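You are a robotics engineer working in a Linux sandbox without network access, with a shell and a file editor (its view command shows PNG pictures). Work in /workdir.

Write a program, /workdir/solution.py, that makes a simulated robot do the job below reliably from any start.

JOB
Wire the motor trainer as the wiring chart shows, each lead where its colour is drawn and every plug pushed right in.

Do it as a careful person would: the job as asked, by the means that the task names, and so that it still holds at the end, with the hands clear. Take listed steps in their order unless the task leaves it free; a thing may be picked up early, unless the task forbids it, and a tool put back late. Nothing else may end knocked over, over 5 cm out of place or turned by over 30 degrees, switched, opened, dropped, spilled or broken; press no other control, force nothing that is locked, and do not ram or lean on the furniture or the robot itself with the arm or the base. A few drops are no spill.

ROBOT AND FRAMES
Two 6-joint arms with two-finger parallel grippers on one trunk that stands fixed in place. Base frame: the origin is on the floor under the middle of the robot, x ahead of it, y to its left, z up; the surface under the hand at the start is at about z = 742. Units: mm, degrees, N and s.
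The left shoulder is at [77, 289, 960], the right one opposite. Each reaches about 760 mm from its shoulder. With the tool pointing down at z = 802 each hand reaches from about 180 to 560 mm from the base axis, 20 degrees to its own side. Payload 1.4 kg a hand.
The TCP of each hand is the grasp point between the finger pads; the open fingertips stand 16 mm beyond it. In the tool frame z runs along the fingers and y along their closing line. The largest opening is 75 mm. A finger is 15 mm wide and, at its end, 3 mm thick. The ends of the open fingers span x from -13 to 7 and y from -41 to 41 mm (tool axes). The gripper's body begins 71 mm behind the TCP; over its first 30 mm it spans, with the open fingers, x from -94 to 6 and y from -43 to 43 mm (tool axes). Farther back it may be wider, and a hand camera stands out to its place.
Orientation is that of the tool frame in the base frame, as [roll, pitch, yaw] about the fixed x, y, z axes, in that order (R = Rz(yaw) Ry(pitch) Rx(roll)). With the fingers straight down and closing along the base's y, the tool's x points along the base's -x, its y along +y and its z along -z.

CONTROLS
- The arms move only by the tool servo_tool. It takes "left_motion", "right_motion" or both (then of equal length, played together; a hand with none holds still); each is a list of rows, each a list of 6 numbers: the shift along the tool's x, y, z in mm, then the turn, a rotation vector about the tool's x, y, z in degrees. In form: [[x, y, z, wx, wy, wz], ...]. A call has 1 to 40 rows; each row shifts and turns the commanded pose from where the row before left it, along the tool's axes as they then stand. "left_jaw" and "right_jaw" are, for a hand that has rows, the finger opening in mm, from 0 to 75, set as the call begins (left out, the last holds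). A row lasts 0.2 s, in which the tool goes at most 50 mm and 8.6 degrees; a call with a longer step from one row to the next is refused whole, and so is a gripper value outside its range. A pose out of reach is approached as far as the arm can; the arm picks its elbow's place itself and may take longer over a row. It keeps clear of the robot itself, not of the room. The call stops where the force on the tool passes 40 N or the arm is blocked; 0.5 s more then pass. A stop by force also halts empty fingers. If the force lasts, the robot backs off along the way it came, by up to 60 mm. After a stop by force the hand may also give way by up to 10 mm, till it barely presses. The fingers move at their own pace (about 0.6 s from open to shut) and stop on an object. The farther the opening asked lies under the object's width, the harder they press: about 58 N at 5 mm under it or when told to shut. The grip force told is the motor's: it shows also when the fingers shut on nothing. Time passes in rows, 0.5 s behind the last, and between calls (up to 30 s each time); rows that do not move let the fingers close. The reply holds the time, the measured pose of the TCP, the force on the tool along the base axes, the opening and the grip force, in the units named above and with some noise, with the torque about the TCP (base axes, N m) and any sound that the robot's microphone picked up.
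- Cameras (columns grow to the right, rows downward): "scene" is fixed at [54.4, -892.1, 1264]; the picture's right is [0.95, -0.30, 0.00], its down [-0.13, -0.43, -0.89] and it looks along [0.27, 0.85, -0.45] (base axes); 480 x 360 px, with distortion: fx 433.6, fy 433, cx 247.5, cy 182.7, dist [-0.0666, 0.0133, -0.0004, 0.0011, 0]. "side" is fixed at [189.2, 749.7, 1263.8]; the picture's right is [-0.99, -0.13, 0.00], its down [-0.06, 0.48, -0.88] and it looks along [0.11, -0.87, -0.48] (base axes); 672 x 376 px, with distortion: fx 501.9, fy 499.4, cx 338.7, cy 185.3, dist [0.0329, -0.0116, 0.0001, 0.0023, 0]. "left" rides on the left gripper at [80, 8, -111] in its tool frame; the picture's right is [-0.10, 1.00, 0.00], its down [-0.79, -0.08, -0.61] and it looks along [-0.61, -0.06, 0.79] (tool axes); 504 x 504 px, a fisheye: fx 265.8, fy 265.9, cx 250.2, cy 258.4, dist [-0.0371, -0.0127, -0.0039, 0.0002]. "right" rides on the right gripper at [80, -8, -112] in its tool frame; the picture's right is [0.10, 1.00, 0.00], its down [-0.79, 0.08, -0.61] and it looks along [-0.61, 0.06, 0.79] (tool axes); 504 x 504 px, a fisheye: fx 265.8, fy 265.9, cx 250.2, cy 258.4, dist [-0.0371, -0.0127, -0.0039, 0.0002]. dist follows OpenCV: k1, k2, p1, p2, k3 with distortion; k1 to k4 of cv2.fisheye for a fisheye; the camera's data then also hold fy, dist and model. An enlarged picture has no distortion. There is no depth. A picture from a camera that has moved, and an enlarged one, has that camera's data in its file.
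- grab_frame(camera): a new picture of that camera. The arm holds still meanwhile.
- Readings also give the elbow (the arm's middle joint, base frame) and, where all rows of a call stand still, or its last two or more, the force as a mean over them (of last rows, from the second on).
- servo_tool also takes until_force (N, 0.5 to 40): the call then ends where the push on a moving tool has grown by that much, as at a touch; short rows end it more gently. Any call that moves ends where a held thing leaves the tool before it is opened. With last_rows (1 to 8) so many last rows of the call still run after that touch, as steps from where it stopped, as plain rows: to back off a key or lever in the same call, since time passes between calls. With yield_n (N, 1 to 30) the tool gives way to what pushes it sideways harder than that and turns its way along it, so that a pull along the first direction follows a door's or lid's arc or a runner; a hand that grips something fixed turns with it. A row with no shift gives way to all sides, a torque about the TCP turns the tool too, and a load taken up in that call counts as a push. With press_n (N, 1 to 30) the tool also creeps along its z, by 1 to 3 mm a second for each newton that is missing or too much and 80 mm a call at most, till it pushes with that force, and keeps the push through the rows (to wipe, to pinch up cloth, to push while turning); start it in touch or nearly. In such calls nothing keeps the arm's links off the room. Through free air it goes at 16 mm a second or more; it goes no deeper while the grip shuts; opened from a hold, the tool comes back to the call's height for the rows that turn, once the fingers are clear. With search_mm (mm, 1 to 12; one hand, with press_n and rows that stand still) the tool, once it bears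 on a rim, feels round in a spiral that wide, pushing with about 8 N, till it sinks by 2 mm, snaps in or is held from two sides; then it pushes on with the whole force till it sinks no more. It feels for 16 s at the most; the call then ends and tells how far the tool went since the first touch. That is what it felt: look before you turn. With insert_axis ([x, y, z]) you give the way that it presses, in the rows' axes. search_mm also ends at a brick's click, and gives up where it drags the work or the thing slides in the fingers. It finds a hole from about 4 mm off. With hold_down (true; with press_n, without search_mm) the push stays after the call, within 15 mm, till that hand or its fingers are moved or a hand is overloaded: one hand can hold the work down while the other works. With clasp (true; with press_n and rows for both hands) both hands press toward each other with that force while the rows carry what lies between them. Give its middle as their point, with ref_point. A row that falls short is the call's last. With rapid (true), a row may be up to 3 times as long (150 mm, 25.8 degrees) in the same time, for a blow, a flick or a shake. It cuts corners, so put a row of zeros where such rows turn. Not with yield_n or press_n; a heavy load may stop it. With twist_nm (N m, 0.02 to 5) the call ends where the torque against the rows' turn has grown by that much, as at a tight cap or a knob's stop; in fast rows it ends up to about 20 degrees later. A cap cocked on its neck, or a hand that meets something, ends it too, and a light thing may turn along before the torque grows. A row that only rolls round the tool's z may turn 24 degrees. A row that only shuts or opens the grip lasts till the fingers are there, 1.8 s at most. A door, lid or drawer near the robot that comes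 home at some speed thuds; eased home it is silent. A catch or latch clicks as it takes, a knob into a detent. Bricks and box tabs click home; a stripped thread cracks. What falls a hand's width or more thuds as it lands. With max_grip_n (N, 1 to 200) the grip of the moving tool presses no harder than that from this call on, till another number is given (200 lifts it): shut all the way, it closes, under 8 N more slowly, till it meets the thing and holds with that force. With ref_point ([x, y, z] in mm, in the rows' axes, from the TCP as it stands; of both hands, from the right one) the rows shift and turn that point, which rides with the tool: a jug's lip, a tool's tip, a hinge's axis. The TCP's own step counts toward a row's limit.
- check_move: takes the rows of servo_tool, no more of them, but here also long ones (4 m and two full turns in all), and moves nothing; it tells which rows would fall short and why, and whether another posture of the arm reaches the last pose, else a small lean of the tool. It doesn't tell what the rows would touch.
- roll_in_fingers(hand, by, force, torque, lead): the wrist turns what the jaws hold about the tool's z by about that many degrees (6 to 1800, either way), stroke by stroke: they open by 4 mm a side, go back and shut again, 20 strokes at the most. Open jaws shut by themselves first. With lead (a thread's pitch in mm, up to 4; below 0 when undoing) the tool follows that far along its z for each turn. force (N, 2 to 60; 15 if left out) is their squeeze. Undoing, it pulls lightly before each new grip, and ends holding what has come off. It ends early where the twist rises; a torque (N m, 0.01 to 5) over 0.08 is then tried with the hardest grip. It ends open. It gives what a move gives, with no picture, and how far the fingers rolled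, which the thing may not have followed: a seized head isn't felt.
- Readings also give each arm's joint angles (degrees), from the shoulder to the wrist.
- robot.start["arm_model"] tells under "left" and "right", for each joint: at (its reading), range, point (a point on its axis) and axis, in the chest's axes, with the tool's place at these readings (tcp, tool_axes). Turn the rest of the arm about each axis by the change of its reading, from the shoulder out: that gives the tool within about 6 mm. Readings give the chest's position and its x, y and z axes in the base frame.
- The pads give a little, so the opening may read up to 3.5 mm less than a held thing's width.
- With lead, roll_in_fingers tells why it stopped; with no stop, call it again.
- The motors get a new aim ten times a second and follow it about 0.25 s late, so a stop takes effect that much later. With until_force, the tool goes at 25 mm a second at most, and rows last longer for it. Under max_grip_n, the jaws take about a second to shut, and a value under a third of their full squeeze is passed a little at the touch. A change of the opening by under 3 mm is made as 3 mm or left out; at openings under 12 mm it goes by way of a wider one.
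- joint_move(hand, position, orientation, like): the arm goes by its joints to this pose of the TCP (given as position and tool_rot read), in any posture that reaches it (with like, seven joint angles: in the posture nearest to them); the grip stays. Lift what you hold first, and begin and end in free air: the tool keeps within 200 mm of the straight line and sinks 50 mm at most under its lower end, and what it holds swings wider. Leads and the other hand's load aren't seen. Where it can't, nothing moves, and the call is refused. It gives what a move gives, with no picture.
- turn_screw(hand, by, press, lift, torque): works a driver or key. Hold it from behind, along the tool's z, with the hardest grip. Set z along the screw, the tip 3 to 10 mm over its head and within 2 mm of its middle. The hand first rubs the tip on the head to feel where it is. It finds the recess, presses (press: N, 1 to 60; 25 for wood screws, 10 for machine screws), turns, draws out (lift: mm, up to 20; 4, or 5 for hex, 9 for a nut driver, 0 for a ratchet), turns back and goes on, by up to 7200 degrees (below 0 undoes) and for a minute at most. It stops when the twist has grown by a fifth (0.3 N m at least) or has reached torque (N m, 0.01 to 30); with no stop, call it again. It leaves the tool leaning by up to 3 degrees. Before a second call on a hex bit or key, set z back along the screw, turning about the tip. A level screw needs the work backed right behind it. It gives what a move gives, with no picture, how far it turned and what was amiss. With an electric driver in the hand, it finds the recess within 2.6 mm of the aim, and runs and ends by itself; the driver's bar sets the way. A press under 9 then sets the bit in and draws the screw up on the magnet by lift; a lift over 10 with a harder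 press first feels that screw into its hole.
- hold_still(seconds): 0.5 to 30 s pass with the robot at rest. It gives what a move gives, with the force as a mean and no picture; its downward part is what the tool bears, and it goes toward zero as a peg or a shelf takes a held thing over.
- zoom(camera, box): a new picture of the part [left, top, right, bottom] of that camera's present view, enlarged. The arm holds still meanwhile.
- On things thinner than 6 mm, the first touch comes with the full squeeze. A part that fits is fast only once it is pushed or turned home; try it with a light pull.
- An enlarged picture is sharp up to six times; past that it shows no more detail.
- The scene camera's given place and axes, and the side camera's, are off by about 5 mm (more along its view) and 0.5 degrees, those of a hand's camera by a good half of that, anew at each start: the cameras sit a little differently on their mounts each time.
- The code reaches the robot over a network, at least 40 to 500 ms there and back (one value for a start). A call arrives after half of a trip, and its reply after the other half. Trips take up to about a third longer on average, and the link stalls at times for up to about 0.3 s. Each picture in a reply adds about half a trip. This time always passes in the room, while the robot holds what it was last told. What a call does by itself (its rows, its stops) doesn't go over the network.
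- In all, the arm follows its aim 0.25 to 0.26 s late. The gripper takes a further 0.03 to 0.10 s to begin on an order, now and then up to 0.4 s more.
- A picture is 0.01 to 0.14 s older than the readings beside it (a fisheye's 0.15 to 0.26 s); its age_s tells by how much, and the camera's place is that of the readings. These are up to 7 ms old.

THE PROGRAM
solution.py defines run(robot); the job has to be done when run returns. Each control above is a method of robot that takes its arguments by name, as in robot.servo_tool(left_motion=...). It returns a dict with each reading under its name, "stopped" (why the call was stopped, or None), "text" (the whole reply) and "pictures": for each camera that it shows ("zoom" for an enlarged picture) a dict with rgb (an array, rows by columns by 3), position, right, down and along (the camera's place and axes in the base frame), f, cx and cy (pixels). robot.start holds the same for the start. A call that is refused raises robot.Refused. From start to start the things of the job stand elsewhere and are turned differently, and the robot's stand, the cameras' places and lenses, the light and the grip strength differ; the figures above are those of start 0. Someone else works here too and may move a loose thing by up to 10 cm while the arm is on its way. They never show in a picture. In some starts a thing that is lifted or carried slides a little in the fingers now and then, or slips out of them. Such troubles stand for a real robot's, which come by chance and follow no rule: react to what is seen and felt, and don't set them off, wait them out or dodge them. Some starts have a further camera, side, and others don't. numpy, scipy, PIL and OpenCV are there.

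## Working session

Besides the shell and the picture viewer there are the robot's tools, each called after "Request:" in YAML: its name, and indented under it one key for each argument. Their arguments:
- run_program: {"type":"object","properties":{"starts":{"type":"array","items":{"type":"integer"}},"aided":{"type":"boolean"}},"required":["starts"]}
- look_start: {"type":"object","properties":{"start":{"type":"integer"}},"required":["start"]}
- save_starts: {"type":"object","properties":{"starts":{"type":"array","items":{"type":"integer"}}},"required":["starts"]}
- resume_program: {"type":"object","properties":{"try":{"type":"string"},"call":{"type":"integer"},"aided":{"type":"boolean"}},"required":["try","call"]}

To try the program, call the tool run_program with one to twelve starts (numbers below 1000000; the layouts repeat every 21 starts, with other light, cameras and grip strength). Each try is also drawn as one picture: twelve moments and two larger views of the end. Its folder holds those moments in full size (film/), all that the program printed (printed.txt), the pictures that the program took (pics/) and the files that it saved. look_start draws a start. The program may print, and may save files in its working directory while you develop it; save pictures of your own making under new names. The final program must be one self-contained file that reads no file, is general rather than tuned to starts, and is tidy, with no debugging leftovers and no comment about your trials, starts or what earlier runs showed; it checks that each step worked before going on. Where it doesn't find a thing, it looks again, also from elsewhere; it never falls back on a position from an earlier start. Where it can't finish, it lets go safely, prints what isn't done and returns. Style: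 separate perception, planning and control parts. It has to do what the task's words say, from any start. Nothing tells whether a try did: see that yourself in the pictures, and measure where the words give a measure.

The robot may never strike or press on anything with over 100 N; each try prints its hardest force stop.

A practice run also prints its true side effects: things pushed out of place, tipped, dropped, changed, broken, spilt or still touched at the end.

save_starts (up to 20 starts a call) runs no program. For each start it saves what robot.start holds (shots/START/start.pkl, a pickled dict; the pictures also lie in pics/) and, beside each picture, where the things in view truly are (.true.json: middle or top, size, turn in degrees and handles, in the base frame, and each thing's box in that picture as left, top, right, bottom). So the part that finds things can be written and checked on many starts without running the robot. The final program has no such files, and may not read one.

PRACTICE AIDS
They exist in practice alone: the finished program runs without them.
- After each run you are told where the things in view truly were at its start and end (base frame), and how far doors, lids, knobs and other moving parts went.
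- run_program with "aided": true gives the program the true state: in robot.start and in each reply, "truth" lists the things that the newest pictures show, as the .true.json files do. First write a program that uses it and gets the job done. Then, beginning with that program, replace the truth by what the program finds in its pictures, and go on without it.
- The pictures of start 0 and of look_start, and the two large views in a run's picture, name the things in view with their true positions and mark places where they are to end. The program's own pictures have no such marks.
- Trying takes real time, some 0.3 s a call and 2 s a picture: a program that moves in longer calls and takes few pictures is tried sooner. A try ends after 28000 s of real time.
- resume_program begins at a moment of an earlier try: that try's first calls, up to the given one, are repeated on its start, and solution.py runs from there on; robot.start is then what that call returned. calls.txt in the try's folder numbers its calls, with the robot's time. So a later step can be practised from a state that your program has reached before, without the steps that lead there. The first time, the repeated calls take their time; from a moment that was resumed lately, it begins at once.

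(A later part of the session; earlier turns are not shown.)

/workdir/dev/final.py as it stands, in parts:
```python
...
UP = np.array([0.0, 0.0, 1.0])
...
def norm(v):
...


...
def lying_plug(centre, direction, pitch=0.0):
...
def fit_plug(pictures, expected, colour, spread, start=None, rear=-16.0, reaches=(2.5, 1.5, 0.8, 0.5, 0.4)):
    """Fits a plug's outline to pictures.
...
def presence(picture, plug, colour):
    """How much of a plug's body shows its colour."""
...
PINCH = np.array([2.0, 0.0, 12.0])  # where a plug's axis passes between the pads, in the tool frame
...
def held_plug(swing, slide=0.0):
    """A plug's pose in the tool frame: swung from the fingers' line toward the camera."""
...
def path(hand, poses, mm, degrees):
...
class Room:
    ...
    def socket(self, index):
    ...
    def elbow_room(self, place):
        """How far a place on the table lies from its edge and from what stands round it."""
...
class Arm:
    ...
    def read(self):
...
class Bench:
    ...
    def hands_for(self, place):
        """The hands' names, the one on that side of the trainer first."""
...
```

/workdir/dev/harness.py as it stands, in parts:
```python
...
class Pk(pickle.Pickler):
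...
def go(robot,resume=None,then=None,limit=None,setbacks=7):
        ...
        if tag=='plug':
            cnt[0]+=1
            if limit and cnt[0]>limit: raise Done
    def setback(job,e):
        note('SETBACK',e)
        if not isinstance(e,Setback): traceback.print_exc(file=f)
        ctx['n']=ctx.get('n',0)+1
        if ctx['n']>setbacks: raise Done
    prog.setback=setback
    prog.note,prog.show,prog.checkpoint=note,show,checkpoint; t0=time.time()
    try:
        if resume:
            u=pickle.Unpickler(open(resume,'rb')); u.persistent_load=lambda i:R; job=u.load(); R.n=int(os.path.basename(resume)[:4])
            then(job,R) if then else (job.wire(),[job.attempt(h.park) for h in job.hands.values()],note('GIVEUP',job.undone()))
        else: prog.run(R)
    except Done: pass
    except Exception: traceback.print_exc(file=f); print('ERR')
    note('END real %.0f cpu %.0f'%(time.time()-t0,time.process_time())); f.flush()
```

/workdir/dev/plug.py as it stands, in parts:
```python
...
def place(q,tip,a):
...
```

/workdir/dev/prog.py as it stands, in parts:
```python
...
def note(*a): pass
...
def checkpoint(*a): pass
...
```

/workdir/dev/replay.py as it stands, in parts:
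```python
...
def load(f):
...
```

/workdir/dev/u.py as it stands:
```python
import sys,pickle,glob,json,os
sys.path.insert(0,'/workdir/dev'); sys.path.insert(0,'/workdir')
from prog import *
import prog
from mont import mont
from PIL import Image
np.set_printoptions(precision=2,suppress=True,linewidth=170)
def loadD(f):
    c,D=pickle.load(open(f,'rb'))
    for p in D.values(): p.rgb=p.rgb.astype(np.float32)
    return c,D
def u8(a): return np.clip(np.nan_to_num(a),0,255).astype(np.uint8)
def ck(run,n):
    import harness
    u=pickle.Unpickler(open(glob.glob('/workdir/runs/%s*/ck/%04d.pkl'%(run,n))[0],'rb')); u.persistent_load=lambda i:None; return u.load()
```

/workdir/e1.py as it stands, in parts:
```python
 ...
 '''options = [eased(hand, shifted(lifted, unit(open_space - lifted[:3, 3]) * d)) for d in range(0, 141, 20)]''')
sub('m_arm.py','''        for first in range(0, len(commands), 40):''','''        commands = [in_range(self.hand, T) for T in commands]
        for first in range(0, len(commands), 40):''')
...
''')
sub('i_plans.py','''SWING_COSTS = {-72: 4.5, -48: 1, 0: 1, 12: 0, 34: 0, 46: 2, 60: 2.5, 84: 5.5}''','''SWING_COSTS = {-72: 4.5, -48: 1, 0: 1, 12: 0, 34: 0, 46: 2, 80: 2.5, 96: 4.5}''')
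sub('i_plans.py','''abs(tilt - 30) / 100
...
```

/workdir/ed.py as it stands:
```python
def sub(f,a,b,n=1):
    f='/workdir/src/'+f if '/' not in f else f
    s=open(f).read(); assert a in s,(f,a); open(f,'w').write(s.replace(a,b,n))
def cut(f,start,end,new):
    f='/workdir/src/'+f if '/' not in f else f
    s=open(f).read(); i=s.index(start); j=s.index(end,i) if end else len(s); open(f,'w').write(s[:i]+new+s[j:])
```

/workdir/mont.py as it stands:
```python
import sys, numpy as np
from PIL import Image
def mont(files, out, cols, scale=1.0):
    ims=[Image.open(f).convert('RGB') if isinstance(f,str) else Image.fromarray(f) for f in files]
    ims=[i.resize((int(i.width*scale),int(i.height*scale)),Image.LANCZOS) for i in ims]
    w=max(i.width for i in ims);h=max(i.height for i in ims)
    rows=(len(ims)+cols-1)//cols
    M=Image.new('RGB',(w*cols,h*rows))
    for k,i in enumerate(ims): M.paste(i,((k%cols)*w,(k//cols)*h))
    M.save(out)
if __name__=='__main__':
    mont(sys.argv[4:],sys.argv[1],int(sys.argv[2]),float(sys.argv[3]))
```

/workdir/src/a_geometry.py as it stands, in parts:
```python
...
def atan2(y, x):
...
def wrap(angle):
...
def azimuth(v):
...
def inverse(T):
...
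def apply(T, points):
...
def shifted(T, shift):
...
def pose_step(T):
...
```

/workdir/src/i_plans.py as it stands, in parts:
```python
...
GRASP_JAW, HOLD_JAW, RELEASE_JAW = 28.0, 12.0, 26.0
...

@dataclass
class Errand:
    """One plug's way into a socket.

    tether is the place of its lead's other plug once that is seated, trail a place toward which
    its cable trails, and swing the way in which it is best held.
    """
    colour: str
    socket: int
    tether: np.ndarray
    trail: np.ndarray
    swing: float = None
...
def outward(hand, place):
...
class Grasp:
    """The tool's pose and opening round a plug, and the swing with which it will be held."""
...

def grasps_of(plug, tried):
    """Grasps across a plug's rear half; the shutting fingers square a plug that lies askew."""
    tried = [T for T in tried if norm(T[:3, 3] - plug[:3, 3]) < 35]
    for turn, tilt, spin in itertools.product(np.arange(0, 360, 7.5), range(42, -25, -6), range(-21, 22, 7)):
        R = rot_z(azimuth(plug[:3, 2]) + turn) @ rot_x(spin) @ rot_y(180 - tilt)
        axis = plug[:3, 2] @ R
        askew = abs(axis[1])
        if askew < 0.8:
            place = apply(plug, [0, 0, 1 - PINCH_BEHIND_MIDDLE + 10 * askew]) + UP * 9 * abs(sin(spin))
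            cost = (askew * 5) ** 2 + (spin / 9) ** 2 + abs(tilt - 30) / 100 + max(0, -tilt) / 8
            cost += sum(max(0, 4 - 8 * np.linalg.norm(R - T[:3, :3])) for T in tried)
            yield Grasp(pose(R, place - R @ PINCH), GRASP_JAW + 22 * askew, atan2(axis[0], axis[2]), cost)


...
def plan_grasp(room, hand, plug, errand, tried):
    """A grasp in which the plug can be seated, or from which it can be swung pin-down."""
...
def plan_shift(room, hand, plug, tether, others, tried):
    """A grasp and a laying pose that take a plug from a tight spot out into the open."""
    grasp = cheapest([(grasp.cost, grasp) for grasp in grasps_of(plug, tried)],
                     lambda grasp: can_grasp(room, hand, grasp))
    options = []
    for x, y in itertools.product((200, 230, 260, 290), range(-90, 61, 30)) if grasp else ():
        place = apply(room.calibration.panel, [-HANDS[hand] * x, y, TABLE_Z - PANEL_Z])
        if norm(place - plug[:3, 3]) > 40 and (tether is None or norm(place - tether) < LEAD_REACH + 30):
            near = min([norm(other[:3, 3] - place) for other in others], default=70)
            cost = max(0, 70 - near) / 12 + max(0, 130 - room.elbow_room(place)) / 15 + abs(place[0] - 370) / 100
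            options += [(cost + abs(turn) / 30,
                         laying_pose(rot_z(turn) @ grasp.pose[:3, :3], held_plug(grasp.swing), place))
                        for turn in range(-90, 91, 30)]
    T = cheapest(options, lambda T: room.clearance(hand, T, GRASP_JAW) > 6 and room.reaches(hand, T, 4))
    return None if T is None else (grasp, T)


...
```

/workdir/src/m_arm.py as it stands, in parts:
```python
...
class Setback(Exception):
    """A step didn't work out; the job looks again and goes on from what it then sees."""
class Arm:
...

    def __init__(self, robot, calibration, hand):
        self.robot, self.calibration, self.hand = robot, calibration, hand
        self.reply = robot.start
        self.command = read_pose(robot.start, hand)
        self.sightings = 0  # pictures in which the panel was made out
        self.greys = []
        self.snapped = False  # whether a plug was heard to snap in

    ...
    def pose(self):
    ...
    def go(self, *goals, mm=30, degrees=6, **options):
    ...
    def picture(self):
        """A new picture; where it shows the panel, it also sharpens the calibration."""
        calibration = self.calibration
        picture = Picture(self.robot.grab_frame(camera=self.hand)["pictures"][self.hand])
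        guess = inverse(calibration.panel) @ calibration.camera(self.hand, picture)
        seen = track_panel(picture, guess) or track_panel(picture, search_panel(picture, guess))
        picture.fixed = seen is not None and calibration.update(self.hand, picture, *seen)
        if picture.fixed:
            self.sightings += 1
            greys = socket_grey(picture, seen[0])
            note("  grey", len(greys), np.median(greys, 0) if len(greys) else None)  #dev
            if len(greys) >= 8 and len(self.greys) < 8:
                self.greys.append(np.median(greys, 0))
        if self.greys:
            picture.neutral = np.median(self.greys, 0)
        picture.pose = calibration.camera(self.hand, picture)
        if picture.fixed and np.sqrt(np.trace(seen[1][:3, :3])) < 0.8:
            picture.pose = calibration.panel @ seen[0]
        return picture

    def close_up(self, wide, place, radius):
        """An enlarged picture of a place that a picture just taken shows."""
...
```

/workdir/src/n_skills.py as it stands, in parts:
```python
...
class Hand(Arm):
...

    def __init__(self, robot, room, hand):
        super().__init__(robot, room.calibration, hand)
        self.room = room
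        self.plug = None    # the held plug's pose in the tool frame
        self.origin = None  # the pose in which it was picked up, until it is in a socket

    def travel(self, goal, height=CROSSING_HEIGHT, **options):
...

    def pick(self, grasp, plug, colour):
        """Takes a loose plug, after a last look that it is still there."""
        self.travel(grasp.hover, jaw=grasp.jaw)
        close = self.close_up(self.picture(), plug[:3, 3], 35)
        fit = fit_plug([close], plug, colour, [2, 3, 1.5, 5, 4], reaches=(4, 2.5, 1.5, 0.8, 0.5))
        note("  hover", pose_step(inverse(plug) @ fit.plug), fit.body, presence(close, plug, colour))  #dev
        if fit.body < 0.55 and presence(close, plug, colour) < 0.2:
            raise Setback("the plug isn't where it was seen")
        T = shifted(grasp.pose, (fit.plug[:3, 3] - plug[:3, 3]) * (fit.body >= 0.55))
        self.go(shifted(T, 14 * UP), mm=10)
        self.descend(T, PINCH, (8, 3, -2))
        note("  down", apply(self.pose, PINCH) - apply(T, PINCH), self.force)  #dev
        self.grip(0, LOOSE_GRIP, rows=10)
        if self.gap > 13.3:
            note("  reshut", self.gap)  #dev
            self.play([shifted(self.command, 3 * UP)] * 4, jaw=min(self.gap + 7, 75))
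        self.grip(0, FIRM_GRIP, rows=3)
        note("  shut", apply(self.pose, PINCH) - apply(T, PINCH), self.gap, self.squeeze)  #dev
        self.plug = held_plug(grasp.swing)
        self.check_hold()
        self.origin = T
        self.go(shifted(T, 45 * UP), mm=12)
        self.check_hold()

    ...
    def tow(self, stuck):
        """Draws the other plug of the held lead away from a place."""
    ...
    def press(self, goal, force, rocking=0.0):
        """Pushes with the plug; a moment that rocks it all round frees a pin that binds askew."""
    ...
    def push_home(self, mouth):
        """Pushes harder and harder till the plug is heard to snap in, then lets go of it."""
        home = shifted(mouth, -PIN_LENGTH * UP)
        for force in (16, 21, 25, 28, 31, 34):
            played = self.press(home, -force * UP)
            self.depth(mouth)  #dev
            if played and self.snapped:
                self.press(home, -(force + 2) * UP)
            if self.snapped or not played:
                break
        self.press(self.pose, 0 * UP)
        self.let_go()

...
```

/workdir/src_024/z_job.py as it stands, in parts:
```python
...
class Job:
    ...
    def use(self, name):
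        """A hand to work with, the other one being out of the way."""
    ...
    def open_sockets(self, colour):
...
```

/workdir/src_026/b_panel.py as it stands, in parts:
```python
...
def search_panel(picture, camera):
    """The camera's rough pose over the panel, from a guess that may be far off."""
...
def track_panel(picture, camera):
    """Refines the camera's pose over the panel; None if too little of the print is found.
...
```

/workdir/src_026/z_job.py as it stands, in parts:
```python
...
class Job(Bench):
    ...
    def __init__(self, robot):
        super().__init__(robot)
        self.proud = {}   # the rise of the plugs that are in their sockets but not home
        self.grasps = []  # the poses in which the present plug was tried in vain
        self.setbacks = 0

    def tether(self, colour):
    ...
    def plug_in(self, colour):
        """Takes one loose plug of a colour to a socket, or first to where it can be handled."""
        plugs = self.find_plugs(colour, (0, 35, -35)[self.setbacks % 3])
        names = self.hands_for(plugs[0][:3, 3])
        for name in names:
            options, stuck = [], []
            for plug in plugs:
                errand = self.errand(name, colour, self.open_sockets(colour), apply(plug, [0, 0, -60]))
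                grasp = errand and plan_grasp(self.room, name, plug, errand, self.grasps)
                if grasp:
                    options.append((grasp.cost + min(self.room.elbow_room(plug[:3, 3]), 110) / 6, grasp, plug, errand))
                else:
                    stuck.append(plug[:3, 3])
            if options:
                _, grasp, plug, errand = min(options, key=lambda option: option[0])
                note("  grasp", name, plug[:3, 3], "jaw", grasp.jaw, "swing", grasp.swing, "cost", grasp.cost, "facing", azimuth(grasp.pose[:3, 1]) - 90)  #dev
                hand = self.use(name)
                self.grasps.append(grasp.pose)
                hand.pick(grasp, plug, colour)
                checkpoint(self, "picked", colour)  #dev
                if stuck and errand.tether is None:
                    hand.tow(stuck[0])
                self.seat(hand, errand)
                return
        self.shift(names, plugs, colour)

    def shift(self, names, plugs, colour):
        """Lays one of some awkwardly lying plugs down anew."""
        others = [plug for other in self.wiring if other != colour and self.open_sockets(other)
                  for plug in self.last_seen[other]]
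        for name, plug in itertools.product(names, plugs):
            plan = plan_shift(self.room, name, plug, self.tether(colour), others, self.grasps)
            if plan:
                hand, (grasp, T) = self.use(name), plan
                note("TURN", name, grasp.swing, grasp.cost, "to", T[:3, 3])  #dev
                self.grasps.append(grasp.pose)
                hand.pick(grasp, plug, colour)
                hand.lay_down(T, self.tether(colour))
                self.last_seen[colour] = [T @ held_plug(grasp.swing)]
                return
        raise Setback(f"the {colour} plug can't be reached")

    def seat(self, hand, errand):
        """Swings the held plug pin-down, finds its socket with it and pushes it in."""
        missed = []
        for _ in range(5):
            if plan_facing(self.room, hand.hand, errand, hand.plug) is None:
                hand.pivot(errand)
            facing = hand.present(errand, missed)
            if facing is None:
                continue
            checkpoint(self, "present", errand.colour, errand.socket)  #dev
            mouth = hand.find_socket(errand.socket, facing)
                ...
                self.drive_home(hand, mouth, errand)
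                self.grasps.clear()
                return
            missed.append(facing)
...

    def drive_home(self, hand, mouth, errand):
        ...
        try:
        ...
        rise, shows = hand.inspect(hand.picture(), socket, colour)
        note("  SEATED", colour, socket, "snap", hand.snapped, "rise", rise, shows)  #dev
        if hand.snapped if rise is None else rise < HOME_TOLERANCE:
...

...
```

```bash
cd /workdir; ./lg 026_start118 620 700 | grep -vE "desc|ends| held|scan|pitches|frees" | tail -32; grep -E " (track|fix|chi) " runs/026_start118/log.txt | tail -12; ls runs/026_start118/pics | tail -30 | grep png | tr '\n' ' '; cat pic.py; sed -n '1,/^class Calibration/p' src/b_panel.py
```

```text
 625 rise 7 orange -0.29 0.76 0.68
 625 SEATED orange 7 snap True rise -0.29 True
 625 == review t=1088 {0: 'red', 4: 'red', 1: 'black', 6: 'black', 2: 'yellow', 8: 'yellow', 9: 'green', 3: 'green', 10: 'blue', 5: 'blue', 11: 'orange', 7: 'orange'}
 631 rise 0 red 0.26 0.7 0.38
 632 rise 4 red 7.99 0.44 0.7
 633 rise 1 black 0.23 0.74 1.0
 634 rise 6 black 0.09 0.79 0.75
 635 rise 2 yellow -0.05 0.92 0.99
 636 rise 8 yellow -0.15 0.91 0.99
 637 rise 3 green 0.28 0.84 1.0
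 648 rise 0 red 0.19 0.67 0.88
 649 rise 4 red 0.07 0.71 0.66
 649 REVIEW {9: [], 10: [], 5: [], 11: [], 7: []}
 650 DONE
 650 END real 1651 cpu 51
 630   track 385 323 321 615 8
 630   fix left [ 0.1 -0.9  0.1  0.2  0.2  0.2] [0.7 0.7 0.7 0.2 0.2 0.2]
 630      chi 5.42 [434.  -35.2  -3.2]
 639   track 313 237 220 527 4
 639   track 315 232 216 527 3
 642   track 232 175 169 520 1
 642   track 227 178 169 516 1
 644   track 410 298 298 654 4
 644   track 408 299 299 654 4
 647   track 483 398 388 603 11
 647   fix left [ 0.2 -0.4 -0.2  0.1  0.1  0.1] [0.7 0.7 0.7 0.2 0.2 0.2]
 647      chi 2.11 [434.  -35.2  -3.2]
685_right.png 688_left.png 689_zoom.png 690_zoom.png 691_zoom.png 692_zoom.png 693_zoom.png 694_zoom.png 695_zoom.png 697_left.png 700_right.png 702_right.png 705_left.png 706_zoom.png 707_zoom.png import sys,glob,os
from mont import mont
def files(run):
    d=sorted(glob.glob('/workdir/runs/%s*'%run))[0]
    calls=[int(l.split()[0]) for l in open(d+'/calls.txt') if l.split()[0].isdigit() and ('grab_frame' in l or 'zoom' in l)]
    P=sorted([f for f in glob.glob(d+'/pics/*.png') if int(os.path.basename(f).split('_')[0])>0],key=lambda f:int(os.path.basename(f).split('_')[0]))
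    n=min(len(calls),len(P)); return dict(zip(calls[-n:],P[-n:]))
if __name__=='__main__':
    F=files(sys.argv[1]); from PIL import Image; import numpy as np
    ims=[]
    for c in sys.argv[4:]:
        k=max(x for x in F if x<=int(c)); im=Image.open(F[k]).convert('RGB'); s=int(sys.argv[3]); ims.append(np.array(im.resize((s,s*im.height//im.width),Image.LANCZOS)))
    mont(ims,'/workdir/v/a.png',int(sys.argv[2]))


# ---------------------------------------------------------------------------------------------
# Perception: pictures
# ---------------------------------------------------------------------------------------------

class Picture:
    """A picture with its lens and the colour that it shows for the grey sockets.

    read is the camera's pose as the robot reads it, pose as it is calibrated; fixed tells
    whether the panel was made out in the picture.
    """

    def __init__(self, data, neutral=(160.0, 160.0, 160.0)):
        self.rgb, self.neutral = np.asarray(data["rgb"], np.float32), np.array(neutral)
        u, _, v = np.linalg.svd(np.array([data["right"], data["down"], data["along"]]).T)
        self.read = self.pose = pose(u @ v, data["position"])
        self.focal = np.array([data["f"], data.get("fy", data["f"])])
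        self.centre = np.array([data["cx"], data["cy"]]) - 0.5
        self.fisheye = data["dist"] if data.get("model") == "fisheye" else None
        self.fixed = False

    def in_frame(self, frame):
        """The same picture, posed in another frame."""
        other = copy.copy(self)
        other.pose = inverse(frame) @ self.pose
        return other

    def _stretch(self, angle):
        return np.polyval([*self.fisheye[3::-1], 1.0], angle * angle)

    def pixel(self, points):
        """Where points given in the camera's own frame appear."""
        if self.fisheye is None:
            flat = points[..., :2] / np.maximum(points[..., 2:], 1e-3)
        else:
            angle = np.minimum(np.arctan2(norm(points[..., :2]), points[..., 2]), 1.3)
            flat = unit(points[..., :2]) * (angle * self._stretch(angle))[..., None]
        return flat * self.focal + self.centre

    def project(self, points, camera=None):
        return self.pixel(apply(inverse(self.pose if camera is None else camera), points))

    def shows(self, pixels):
        inside = ((pixels > 2) & (pixels < np.array(self.rgb.shape[1::-1]) - 3)).all(-1)
        if self.fisheye is not None:
            inside &= norm((pixels - self.centre) / self.focal) < 1.0
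        return inside

    @property
    def grey(self):
        return self.rgb[..., 1:].mean(-1)


def sample(image, pixels):
    """The image's values at an array of pixels; NaN outside it."""
    pixels = np.asarray(pixels, np.float32)
    grid = pixels if pixels.ndim == 3 else pixels.reshape(1, -1, 2)
    values = cv2.remap(image, grid, None, cv2.INTER_LINEAR, borderValue=[np.nan] * 4)
    return values.reshape(pixels.shape[:-1] + image.shape[2:])


def plane_grid(half_x, half_y, step):
    x, y = np.meshgrid(np.arange(-half_x, half_x, step), np.arange(-half_y, half_y, step))
    return np.stack([x, y, np.zeros_like(x)], -1).astype(float)


def peak_offset(values, best):
    """Refines each row's best index by a parabola through its neighbours."""
    rows = np.arange(len(best))
    left, middle, right = (values[rows, best + k] for k in (-1, 0, 1))
    return np.clip(0.5 * (left - right) / (left - 2 * middle + right - 1e-9), -1, 1)


# ---------------------------------------------------------------------------------------------
# Perception: the trainer's panel
# ---------------------------------------------------------------------------------------------

def clear_of_fingers(points):
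    """Whether points, given in a hand camera's frame, are seen ahead of its fingertips."""
    return (points[..., 1] < -0.17 * points[..., 2]) & (points[..., 2] > 0)


def panel_marks():
    """Points along the socket rims and printed lines: places, normals, and which are lines."""
    marks = [(*(socket + SOCKET_RADIUS * heading(a)), *heading(a), 0)
             for socket in SOCKETS for a in range(0, 360, 18)]
    for x0, x1, y0, y1 in PRINTED_FRAMES:
        marks += [(x, y, 0, 1, 0, 0, 1) for x in (x0, x1) for y in np.arange(y0 + 4, y1 - 3, 4)]
        marks += [(x, y, 0, 0, 1, 0, 1) for y in (y0, y1) for x in np.arange(x0 + 4, x1 - 3, 4)]
    marks = np.array(marks)
    return marks[:, :3], marks[:, 3:6], marks[:, 6] > 0


MARK_PLACES, MARK_NORMALS, MARK_IS_LINE = panel_marks()


def find_dots(contrast, step, layout, radius, scales, turns):
    """Searches a flat map for a pattern of dots; gives each dot's place as (column, row)."""
    contrast = cv2.GaussianBlur(contrast, (0, 0), 2.0)
    half = np.int32(np.abs(layout).max(0) * max(scales) / step + 18)
    best, found = -np.inf, None
    for scale, turn in itertools.product(scales, turns):
        dots = layout @ rot_z(turn)[:2, :2].T * scale / step + half
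        template = np.zeros(2 * half[::-1], np.float32)
        for dot in dots:
            cv2.circle(template, tuple(np.int32(dot * 16)), int(radius / step * 16), 1, -1, 8, 4)
        template = cv2.GaussianBlur(template, (0, 0), 2.5)
        template -= cv2.GaussianBlur(template, (0, 0), 7)
        match = cv2.matchTemplate(contrast, template, cv2.TM_CCORR) / np.linalg.norm(template)
        _, score, _, corner = cv2.minMaxLoc(match)
        if score > best:
            best, found = score, dots + corner
    smooth = np.pad(cv2.GaussianBlur(contrast, (0, 0), 1.5), 4)
    for dot in found:
        column, row = np.clip(np.int32(dot.round()), 0, np.array(contrast.shape[::-1]) - 1)
        window = smooth[row:row + 9, column:column + 9]
        dot[:] = np.array(cv2.minMaxLoc(window)[3]) + (column - 4, row - 4)
    return found


def search_panel(picture, camera):
    """The camera's rough pose over the panel, from a guess that may be far off."""
    half, step = 330, 2.0
    grey = np.nan_to_num(sample(picture.grey, picture.project(plane_grid(half, half, step), camera)))
    disc = cv2.getStructuringElement(cv2.MORPH_ELLIPSE, (15, 15))
    paper = cv2.morphologyEx(grey, cv2.MORPH_CLOSE, disc)
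    contrast = np.clip((paper - grey) / (paper + 20), 0, 0.35)
    contrast *= np.clip(paper / np.percentile(paper, 97), 0, 1) ** 2
    dots = find_dots(contrast, step, SOCKETS[:, :2], SOCKET_RADIUS,
                     (0.88, 0.94, 1.0, 1.06, 1.12), range(-30, 31, 3)) * step - half
    seen = picture.project(np.c_[dots, np.zeros(len(dots))], camera)
    turn = azimuth(dots[11] - dots[2])
    camera = inverse(pose(rot_z(turn), [*dots.mean(0), 0] - rot_z(turn) @ SOCKETS.mean(0))) @ camera

    def misses(x):
        return np.r_[(picture.project(SOCKETS, camera @ step_pose(x)) - seen).ravel(), x[3:] / 5]

    return camera @ step_pose(least_squares(misses, np.zeros(6), loss="cauchy", f_scale=1.5).x)


def locate_marks(picture, camera, reach):
    """Looks across each mark for it; gives which were seen and the rays to them."""
    step, pad, wide = 0.2, 10, 7
    across = np.arange(-reach - pad * step, reach + pad * step + 0.01, step)
    along, grey = np.cross(UP, MARK_NORMALS), picture.grey
    lines = MARK_PLACES[:, None] + across[:, None] * MARK_NORMALS[:, None]
    profile = np.mean([sample(grey, picture.project(lines + o * along[:, None], camera))
                       for o in (-0.5, 0, 0.5)], 0)
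    seen = np.isfinite(profile).all(1) & (apply(inverse(camera), MARK_PLACES)[:, 2] > 20)
    profile = cv2.GaussianBlur(np.nan_to_num(profile), (9, 1), 1.5)

    def at(offset):
        return profile[:, pad + offset:offset - pad]

    is_line, rows = MARK_IS_LINE[:, None], np.arange(len(profile))
    ridge = np.minimum(at(-wide), at(wide)) - at(0)
    strength = np.where(is_line, ridge, at(2) - at(-2)) / (at(wide) + 20)
    last = strength.shape[1] - 2
    best = (np.minimum(strength, 0.25) + 0.01 * strength).argmax(1)
    seen &= (best > 0) & (best <= last) & (strength[rows, best] > 0.03)
    best = np.clip(best, 1, last)
    sharp = np.where(is_line, -at(0), at(2) - at(-2))
    for _ in range(2):
        best = np.clip(best + np.argmax([sharp[rows, best + k] for k in (-1, 0, 1)], 0) - 1, 1, last)
    offset = across[pad + best] + step * peak_offset(sharp, best)
    return seen, unit(apply(inverse(camera), MARK_PLACES + offset[:, None] * MARK_NORMALS))


def track_panel(picture, camera):
    """Refines the camera's pose over the panel; None if too little of the print is found.

    The printed lines alone also match when they are a whole field off, so either several sockets
    or most of what is in view have to match.
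    """
    for reach in (6, 4, 2.5, 1.5, 1.2):
        seen, rays = locate_marks(picture, camera, reach)
        if seen.sum() < 100:
            return None
        places, normals, rays = MARK_PLACES[seen], MARK_NORMALS[seen], rays[seen]
        weight = norm(picture.project(places + normals, camera) - picture.project(places, camera))
        weight = np.minimum(weight, 3.3)

        def misses(x):
            moved = camera @ step_pose(x)
            d = rays @ moved[:3, :3].T
            hits = moved[:3, 3] - d * (moved[2, 3] / d[:, 2:])
            return np.r_[((hits - places) * normals).sum(1) * weight, x * 0.01]

        fit = least_squares(misses, np.zeros(6), loss="cauchy", f_scale=0.25 * reach)
        camera = camera @ step_pose(fit.x)
    close = seen.copy()
    close[seen] = np.abs(fit.fun[:-6]) < 0.3 * np.maximum(weight, 1)
    in_view = picture.shows(picture.project(MARK_PLACES, camera))
    in_view &= clear_of_fingers(apply(inverse(camera), MARK_PLACES))
    sockets = (close[~MARK_IS_LINE].reshape(len(SOCKETS), -1).mean(1) >= 0.5).sum()
    note("  track", seen.sum(), close.sum(), (close & in_view).sum(), in_view.sum(), sockets)  #dev
    if sockets < 5 and (close & in_view).sum() < max(110, 0.65 * in_view.sum()):
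        return None
    return camera, np.linalg.inv(fit.jac.T @ fit.jac) * 0.5 ** 2


# ---------------------------------------------------------------------------------------------
# Perception: calibration of the arms against the panel
# ---------------------------------------------------------------------------------------------

class Calibration:
```

```bash
cd /workdir; P=runs/026_start118/pics; python3 mont.py v/a.png 3 0.9 $P/685_right.png $P/688_left.png $P/697_left.png $P/700_right.png $P/702_right.png $P/705_left.png
```

```text
(no output)
```

View /workdir/v/a.png

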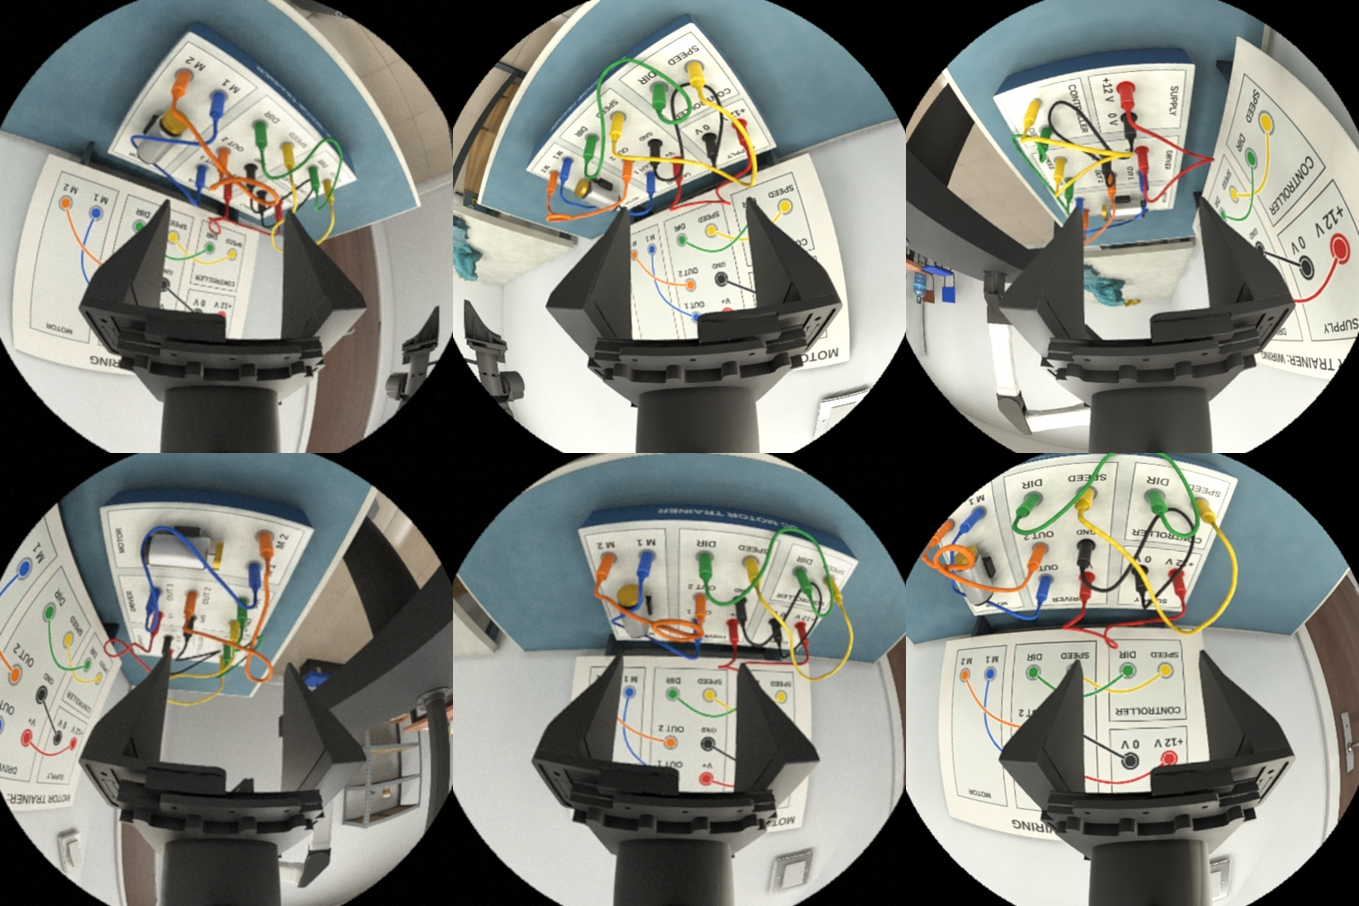

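```bash
cd /workdir; cat > e2.py <<'E'
from ed import *
sub('b_panel.py','''def track_panel(picture, camera):''','''def track_panel(picture, camera, least_share=0.65):''')
sub('b_panel.py','''    or most of what is in view have to match.''','''    or a large share of what is in view have to match.''')
sub('b_panel.py','''max(110, 0.65 * in_view.sum())''','''max(110, least_share * in_view.sum())''')
sub('m_arm.py','''    def __init__(self, robot, calibration, hand):
        self.robot, self.calibration, self.hand = robot, calibration, hand
''','''    def __init__(self, robot, room, hand):
        self.robot, self.room, self.calibration, self.hand = robot, room, room.calibration, hand
''')
sub('m_arm.py','''        seen = track_panel(picture, guess) or track_panel(picture, search_panel(picture, guess))
''','''        uncovered = 0.65 - 0.028 * len(self.room.plugged)
        seen = track_panel(picture, guess, uncovered) or track_panel(picture, search_panel(picture, guess))
''')
sub('n_skills.py','''        super().__init__(robot, room.calibration, hand)
        self.room = room
''','''        super().__init__(robot, room, hand)
''')
sub('n_skills.py','''        for force in (16, 21, 25, 28, 31, 34):
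            played = self.press(home, -force * UP)
''','''        for force, rocking in ((16, 0), (17, 0.5), (17, 0.9), (20, 0.9), (23, 0.9), (26, 0.9), (30, 0.6), (34, 0)):
            played = self.press(home, -force * UP, rocking)
''')
cut('n_skills.py','    def pick(','        self.go(shifted(T, 14 * UP)','''    def last_look(self, grasp, plug, colour):
        """How far a plug lies from where it was seen. Its cable may hide it from one place."""
        for aside in ([0, 0, 0], [0, 12, -12], [0, -12, -12]):
            self.go(grasp.hover @ pose(np.eye(3), aside)) if any(aside) else self.travel(grasp.hover, jaw=grasp.jaw)
            close = self.close_up(self.picture(), plug[:3, 3], 35)
            fit = fit_plug([close], plug, colour, [2, 3, 1.5, 5, 4], reaches=(4, 2.5, 1.5, 0.8, 0.5))
            note("  hover", pose_step(inverse(plug) @ fit.plug), fit.body, presence(close, plug, colour))  #dev
            if fit.body >= 0.55:
                return fit.plug[:3, 3] - plug[:3, 3]
        if presence(close, plug, colour) < 0.2:
            raise Setback("the plug isn't where it was seen")
        return np.zeros(3)

    def pick(self, grasp, plug, colour):
        T = shifted(grasp.pose, self.last_look(grasp, plug, colour))
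''')
sub('z_job.py','''        note("  SEATED", colour, socket, "snap", hand.snapped, "rise", rise, shows)  #dev''','''        note("  SEATED", colour, socket, "snap", hand.snapped, "rise", rise, shows, true_rise(self.room.socket(socket)))  #dev''')
cut('z_job.py','        names = self.hands_for(plugs[0][:3, 3])','    def shift(','''        names, plans = self.hands_for(plugs[0][:3, 3]), []
        for name, handicap in zip(names, (0, 3)):
            if all(plan.grasp.cost > 6 for plan in plans):
                plans += self.plan_picks(name, plugs, colour, handicap)
        if not plans or min(plan.grasp.cost for plan in plans) > 12 + 4 * self.shifts:
            if self.shift(names, plugs, colour):
                return
            if not plans:
                raise Setback(f"the {colour} plug can't be reached")
        plan = min(plans, key=lambda plan: plan.cost)
        note("  grasp", plan.hand, plan.plug[:3, 3], "jaw", plan.grasp.jaw, "swing", plan.grasp.swing, "cost", plan.grasp.cost, "facing", azimuth(plan.grasp.pose[:3, 1]) - 90)  #dev
        hand = self.use(plan.hand)
        self.grasps.append(plan.grasp.pose)
        hand.pick(plan.grasp, plan.plug, colour)
        checkpoint(self, "picked", colour)  #dev
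        for plug in plugs:
            if plan.errand.tether is None and not any(plug is other.plug for other in plans):
                hand.tow(plug[:3, 3])
        self.seat(hand, plan.errand)

    def plan_picks(self, name, plugs, colour, handicap):
        """A hand's ways to take some plugs. The one in the tighter spot is better taken first."""
        plans = []
        for plug in plugs:
            errand = self.errand(name, colour, self.open_sockets(colour), apply(plug, [0, 0, -60]))
            grasp = errand and plan_grasp(self.room, name, plug, errand, self.grasps)
            if grasp:
                cost = handicap + grasp.cost + min(self.room.elbow_room(plug[:3, 3]), 110) / 6
                plans.append(Pick(name, plug, grasp, errand, cost))
        return plans

''')
sub('z_job.py','''        """Lays one of some awkwardly lying plugs down anew."""''','''        """Lays one of some awkwardly lying plugs down anew; tells whether there was a way to."""''')
sub('z_job.py','''                self.last_seen[colour] = [T @ held_plug(grasp.swing)]
                return
        raise Setback(f"the {colour} plug can't be reached")
''','''                self.last_seen[colour] = [T @ held_plug(grasp.swing)]
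                return True
        return False
''')
sub('z_job.py','''                self.grasps.append(grasp.pose)
                hand.pick(grasp, plug, colour)
                hand.lay_down''','''                self.grasps.append(grasp.pose)
                self.shifts += 1
                hand.pick(grasp, plug, colour)
                hand.lay_down''')
sub('z_job.py','''        self.setbacks = 0
''','''        self.shifts = 0   # how often it was laid down anew
        self.setbacks = 0
''')
sub('z_job.py','''                self.grasps.clear()
''','''                self.grasps, self.shifts = [], 0
''')
sub('i_plans.py','''def grasps_of(''','''@dataclass
class Pick:
    """Which hand takes which plug, how and where to."""
    hand: str
    plug: np.ndarray
    grasp: Grasp
    errand: Errand
    cost: float


def grasps_of(''')
sub('i_plans.py','''            options += [(cost + abs(turn) / 30,
''','''            astray = azimuth(grasp.pose[:3, :3] @ held_plug(grasp.swing)[:3, 2]) - outward(hand, place)
            options += [(cost + abs(turn) / 90 + max(0, abs(wrap(astray + turn)) - 50) / 20,
''')
sub('i_plans.py','for turn in range(-90, 91, 30)]','for turn in range(-120, 121, 30)]')
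E
python3 e2.py; cat build.py | head -30; python3 - <<'E'
import pickle,glob
for f in glob.glob('/workdir/runs/0[12]*/fits/d*_rise.pkl')[:400]:
    try: d=pickle.load(open(f,'rb'))
    except Exception as e: continue
    if d['truth']: print(f,d['truth']); break
E
ls shots/0/; cat shots/0/pics/*left*.true.json | head -c 700
```

```text
import glob,sys,re
src=''.join(open(f).read() for f in sorted(glob.glob('/workdir/src/[a-z]_*.py')))
open('/workdir/dev/prog.py','w').write(src+'\n\ndef note(*a): pass\ndef show(*a,**k): pass\ndef checkpoint(*a): pass\ndef dump(*a): pass\ndef context(**k): pass\ndef setback(*a): pass\n')
final=''.join(l for l in src.splitlines(True) if not l.rstrip().endswith('#dev'))
open('/workdir/dev/final.py','w').write(final)
pics
start.pkl
{"time_s": 0.0, "things": [{"name": "red patch lead", "centre": [292.0, 246.0, 745.0], "corners": [[258.0, 180.0, 748.0], [296.0, 175.0, 748.0], [319.0, 298.0, 744.0], [289.0, 305.0, 744.0]], "top_z": 748.0, "box": [293, 96, 388, 145]}, {"name": "red plug", "centre": [250.0, 156.0, 748.0], "size": [12.0, 12.0, 54.0], "yaw": 162.0, "tilt": 90, "foot_top_z": [742.0, 754.0], "box": [255, 87, 298, 101]}, {"name": "red plug", "centre": [290.0, 151.0, 748.0], "size": [12.0, 12.0, 54.0], "yaw": 164.0, "tilt": 90, "foot_top_z": [742.0, 754.0], "box": [254, 116, 297, 129]}, {"name": "black patch lead", "centre": [350.0, 220.0, 745.0], "corners": [[334.0, 276.0, 744.0], [331.0, 151.0, 748.0], [370.0, 
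```

```bash
cd /workdir; python3 - <<'E'
s=open('build.py').read()
s=s.replace("def setback(*a): pass\\n","def setback(*a): pass\\ndef true_rise(*a): pass\\n"); open('build.py','w').write(s)
s=open('dev/harness.py').read()
s=s.replace("    prog.setback=setback\n","""    prog.setback=setback
    def true_rise(p):
        t=R.truth or []; t=t.get('things',[]) if isinstance(t,dict) else t
        return [('T',x['centre'][2]-803) for x in t if 'plug' in x.get('name','') and 'centre' in x and norm(np.array(x['centre'][:2])-p[:2])<15]
    prog.true_rise=true_rise
""")
open('dev/harness.py','w').write(s)
s=open('sm').read()
s=s.replace("elif k=='MISSED'","elif k=='TEXT': s='<%s TEXT %s>'%(w[0],l.split('(',1)[-1][:50].strip())\n            elif k=='MISSED'")
s=s.replace("else '(%s)'%w[7])","else '(%s)'%w[7])+''.join('[T%s]'%x for x in re.findall(r\"'T', (-?[\\d.]+)\",l) if abs(float(x))>0.5)")
open('sm','w').write(s)
E
python3 build.py; python3 dev/lint.py dev/final.py | tail; cat > solution.py <<'E'
import sys; sys.path.insert(0,'/workdir/dev')
import harness
def run(robot):
    harness.go(robot)
E
cp solution.py stub.py; cd dev; cat > t33.py <<'E'
from u import *
import time
j=ck('026_start109',467); j.shifts=0
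for h in j.hands.values(): h.room=j.room
plugs=[lying_plug(np.array([385,-239,756.]),0,18)]
for n in ('right','left'):
    t=time.time(); e=j.errand(n,'green',j.open_sockets('green'),plugs[0][:3,3]); print(n,e, j.room.socket(3)); print(j.plan_picks(n,plugs,'green',0), time.time()-t)
print(j.calibration.panel, j.room.chart)
E
python3 t33.py
```

```text
unused globals []
unused members []
unknown attrs {'x', 'fun', 'jac'}
long [1206, 1290, 1446, 1507, 1553, 1604, 1662] lines 1952
right Errand(colour='green', socket=3, tether=array([358.7, -98.1, 792. ]), trail=array([ 385., -239.,  756.]), swing=20) [340.6   2.3 792. ]
[Pick(hand='right', plug=array([[  -0.3,    0. ,    1. ,  385. ],
       [   0. ,    1. ,    0. , -239. ],
       [  -1. ,    0. ,   -0.3,  756. ],
       [   0. ,    0. ,    0. ,    1. ]]), grasp=Grasp(pose=array([[  -0.7,    0.7,    0.2,  383.2],
       [   0.7,    0.7,    0.2, -242.5],
       [  -0. ,    0.2,   -1. ,  770.2],
       [   0. ,    0. ,    0. ,    1. ]]), jaw=40.71081801074571, swing=-55.48064495132412, cost=13.155974612669892), errand=Errand(colour='green', socket=3, tether=array([358.7, -98.1, 792. ]), trail=array([ 327.9, -239. ,  774.5]), swing=20), cost=21.716216455408244)] 0.6115095615386963
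left Errand(colour='green', socket=3, tether=array([358.7, -98.1, 792. ]), trail=array([ 385., -239.,  756.]), swing=20) [340.6   2.3 792. ]
[] 0.8998456001281738
[[  0.2   1.    0.  411.7]
 [ -1.    0.2   0.  -65.1]
 [  0.    0.    1.  792. ]
 [  0.    0.    0.    1. ]] [[   0.     0.2   -1.   594.9]
 [  -1.    -0.    -0.  -115. ]
 [  -0.     1.     0.2  926.4]
 [   0.     0.     0.     1. ]]
```

```bash
cd /workdir; python3 - <<'E'
from ed import *
sub('i_plans.py','''            yield Grasp(pose(R, place - R @ PINCH), GRASP_JAW + 22 * askew, atan2(axis[0], axis[2]), cost)
''','''            for narrower in (0, 7):
                yield Grasp(pose(R, place - R @ PINCH), GRASP_JAW - narrower + 22 * askew,
                            atan2(axis[0], axis[2]), cost + narrower / 3)
''')
E
python3 build.py; cd dev; python3 t33.py | grep -oE "jaw.*cost=[0-9.]*\)|\] [0-9.]+$"
```

```text
jaw=21.11331804506619, swing=-46.5500294109158, cost=8.838441051503896), errand=Errand(colour='green', socket=3, tether=array([358.7, -98.1, 792. ]), trail=array([ 327.9, -239. ,  774.5]), swing=20), cost=17.398682894242246)
] 0.5796868801116943
] 1.6073923110961914
```

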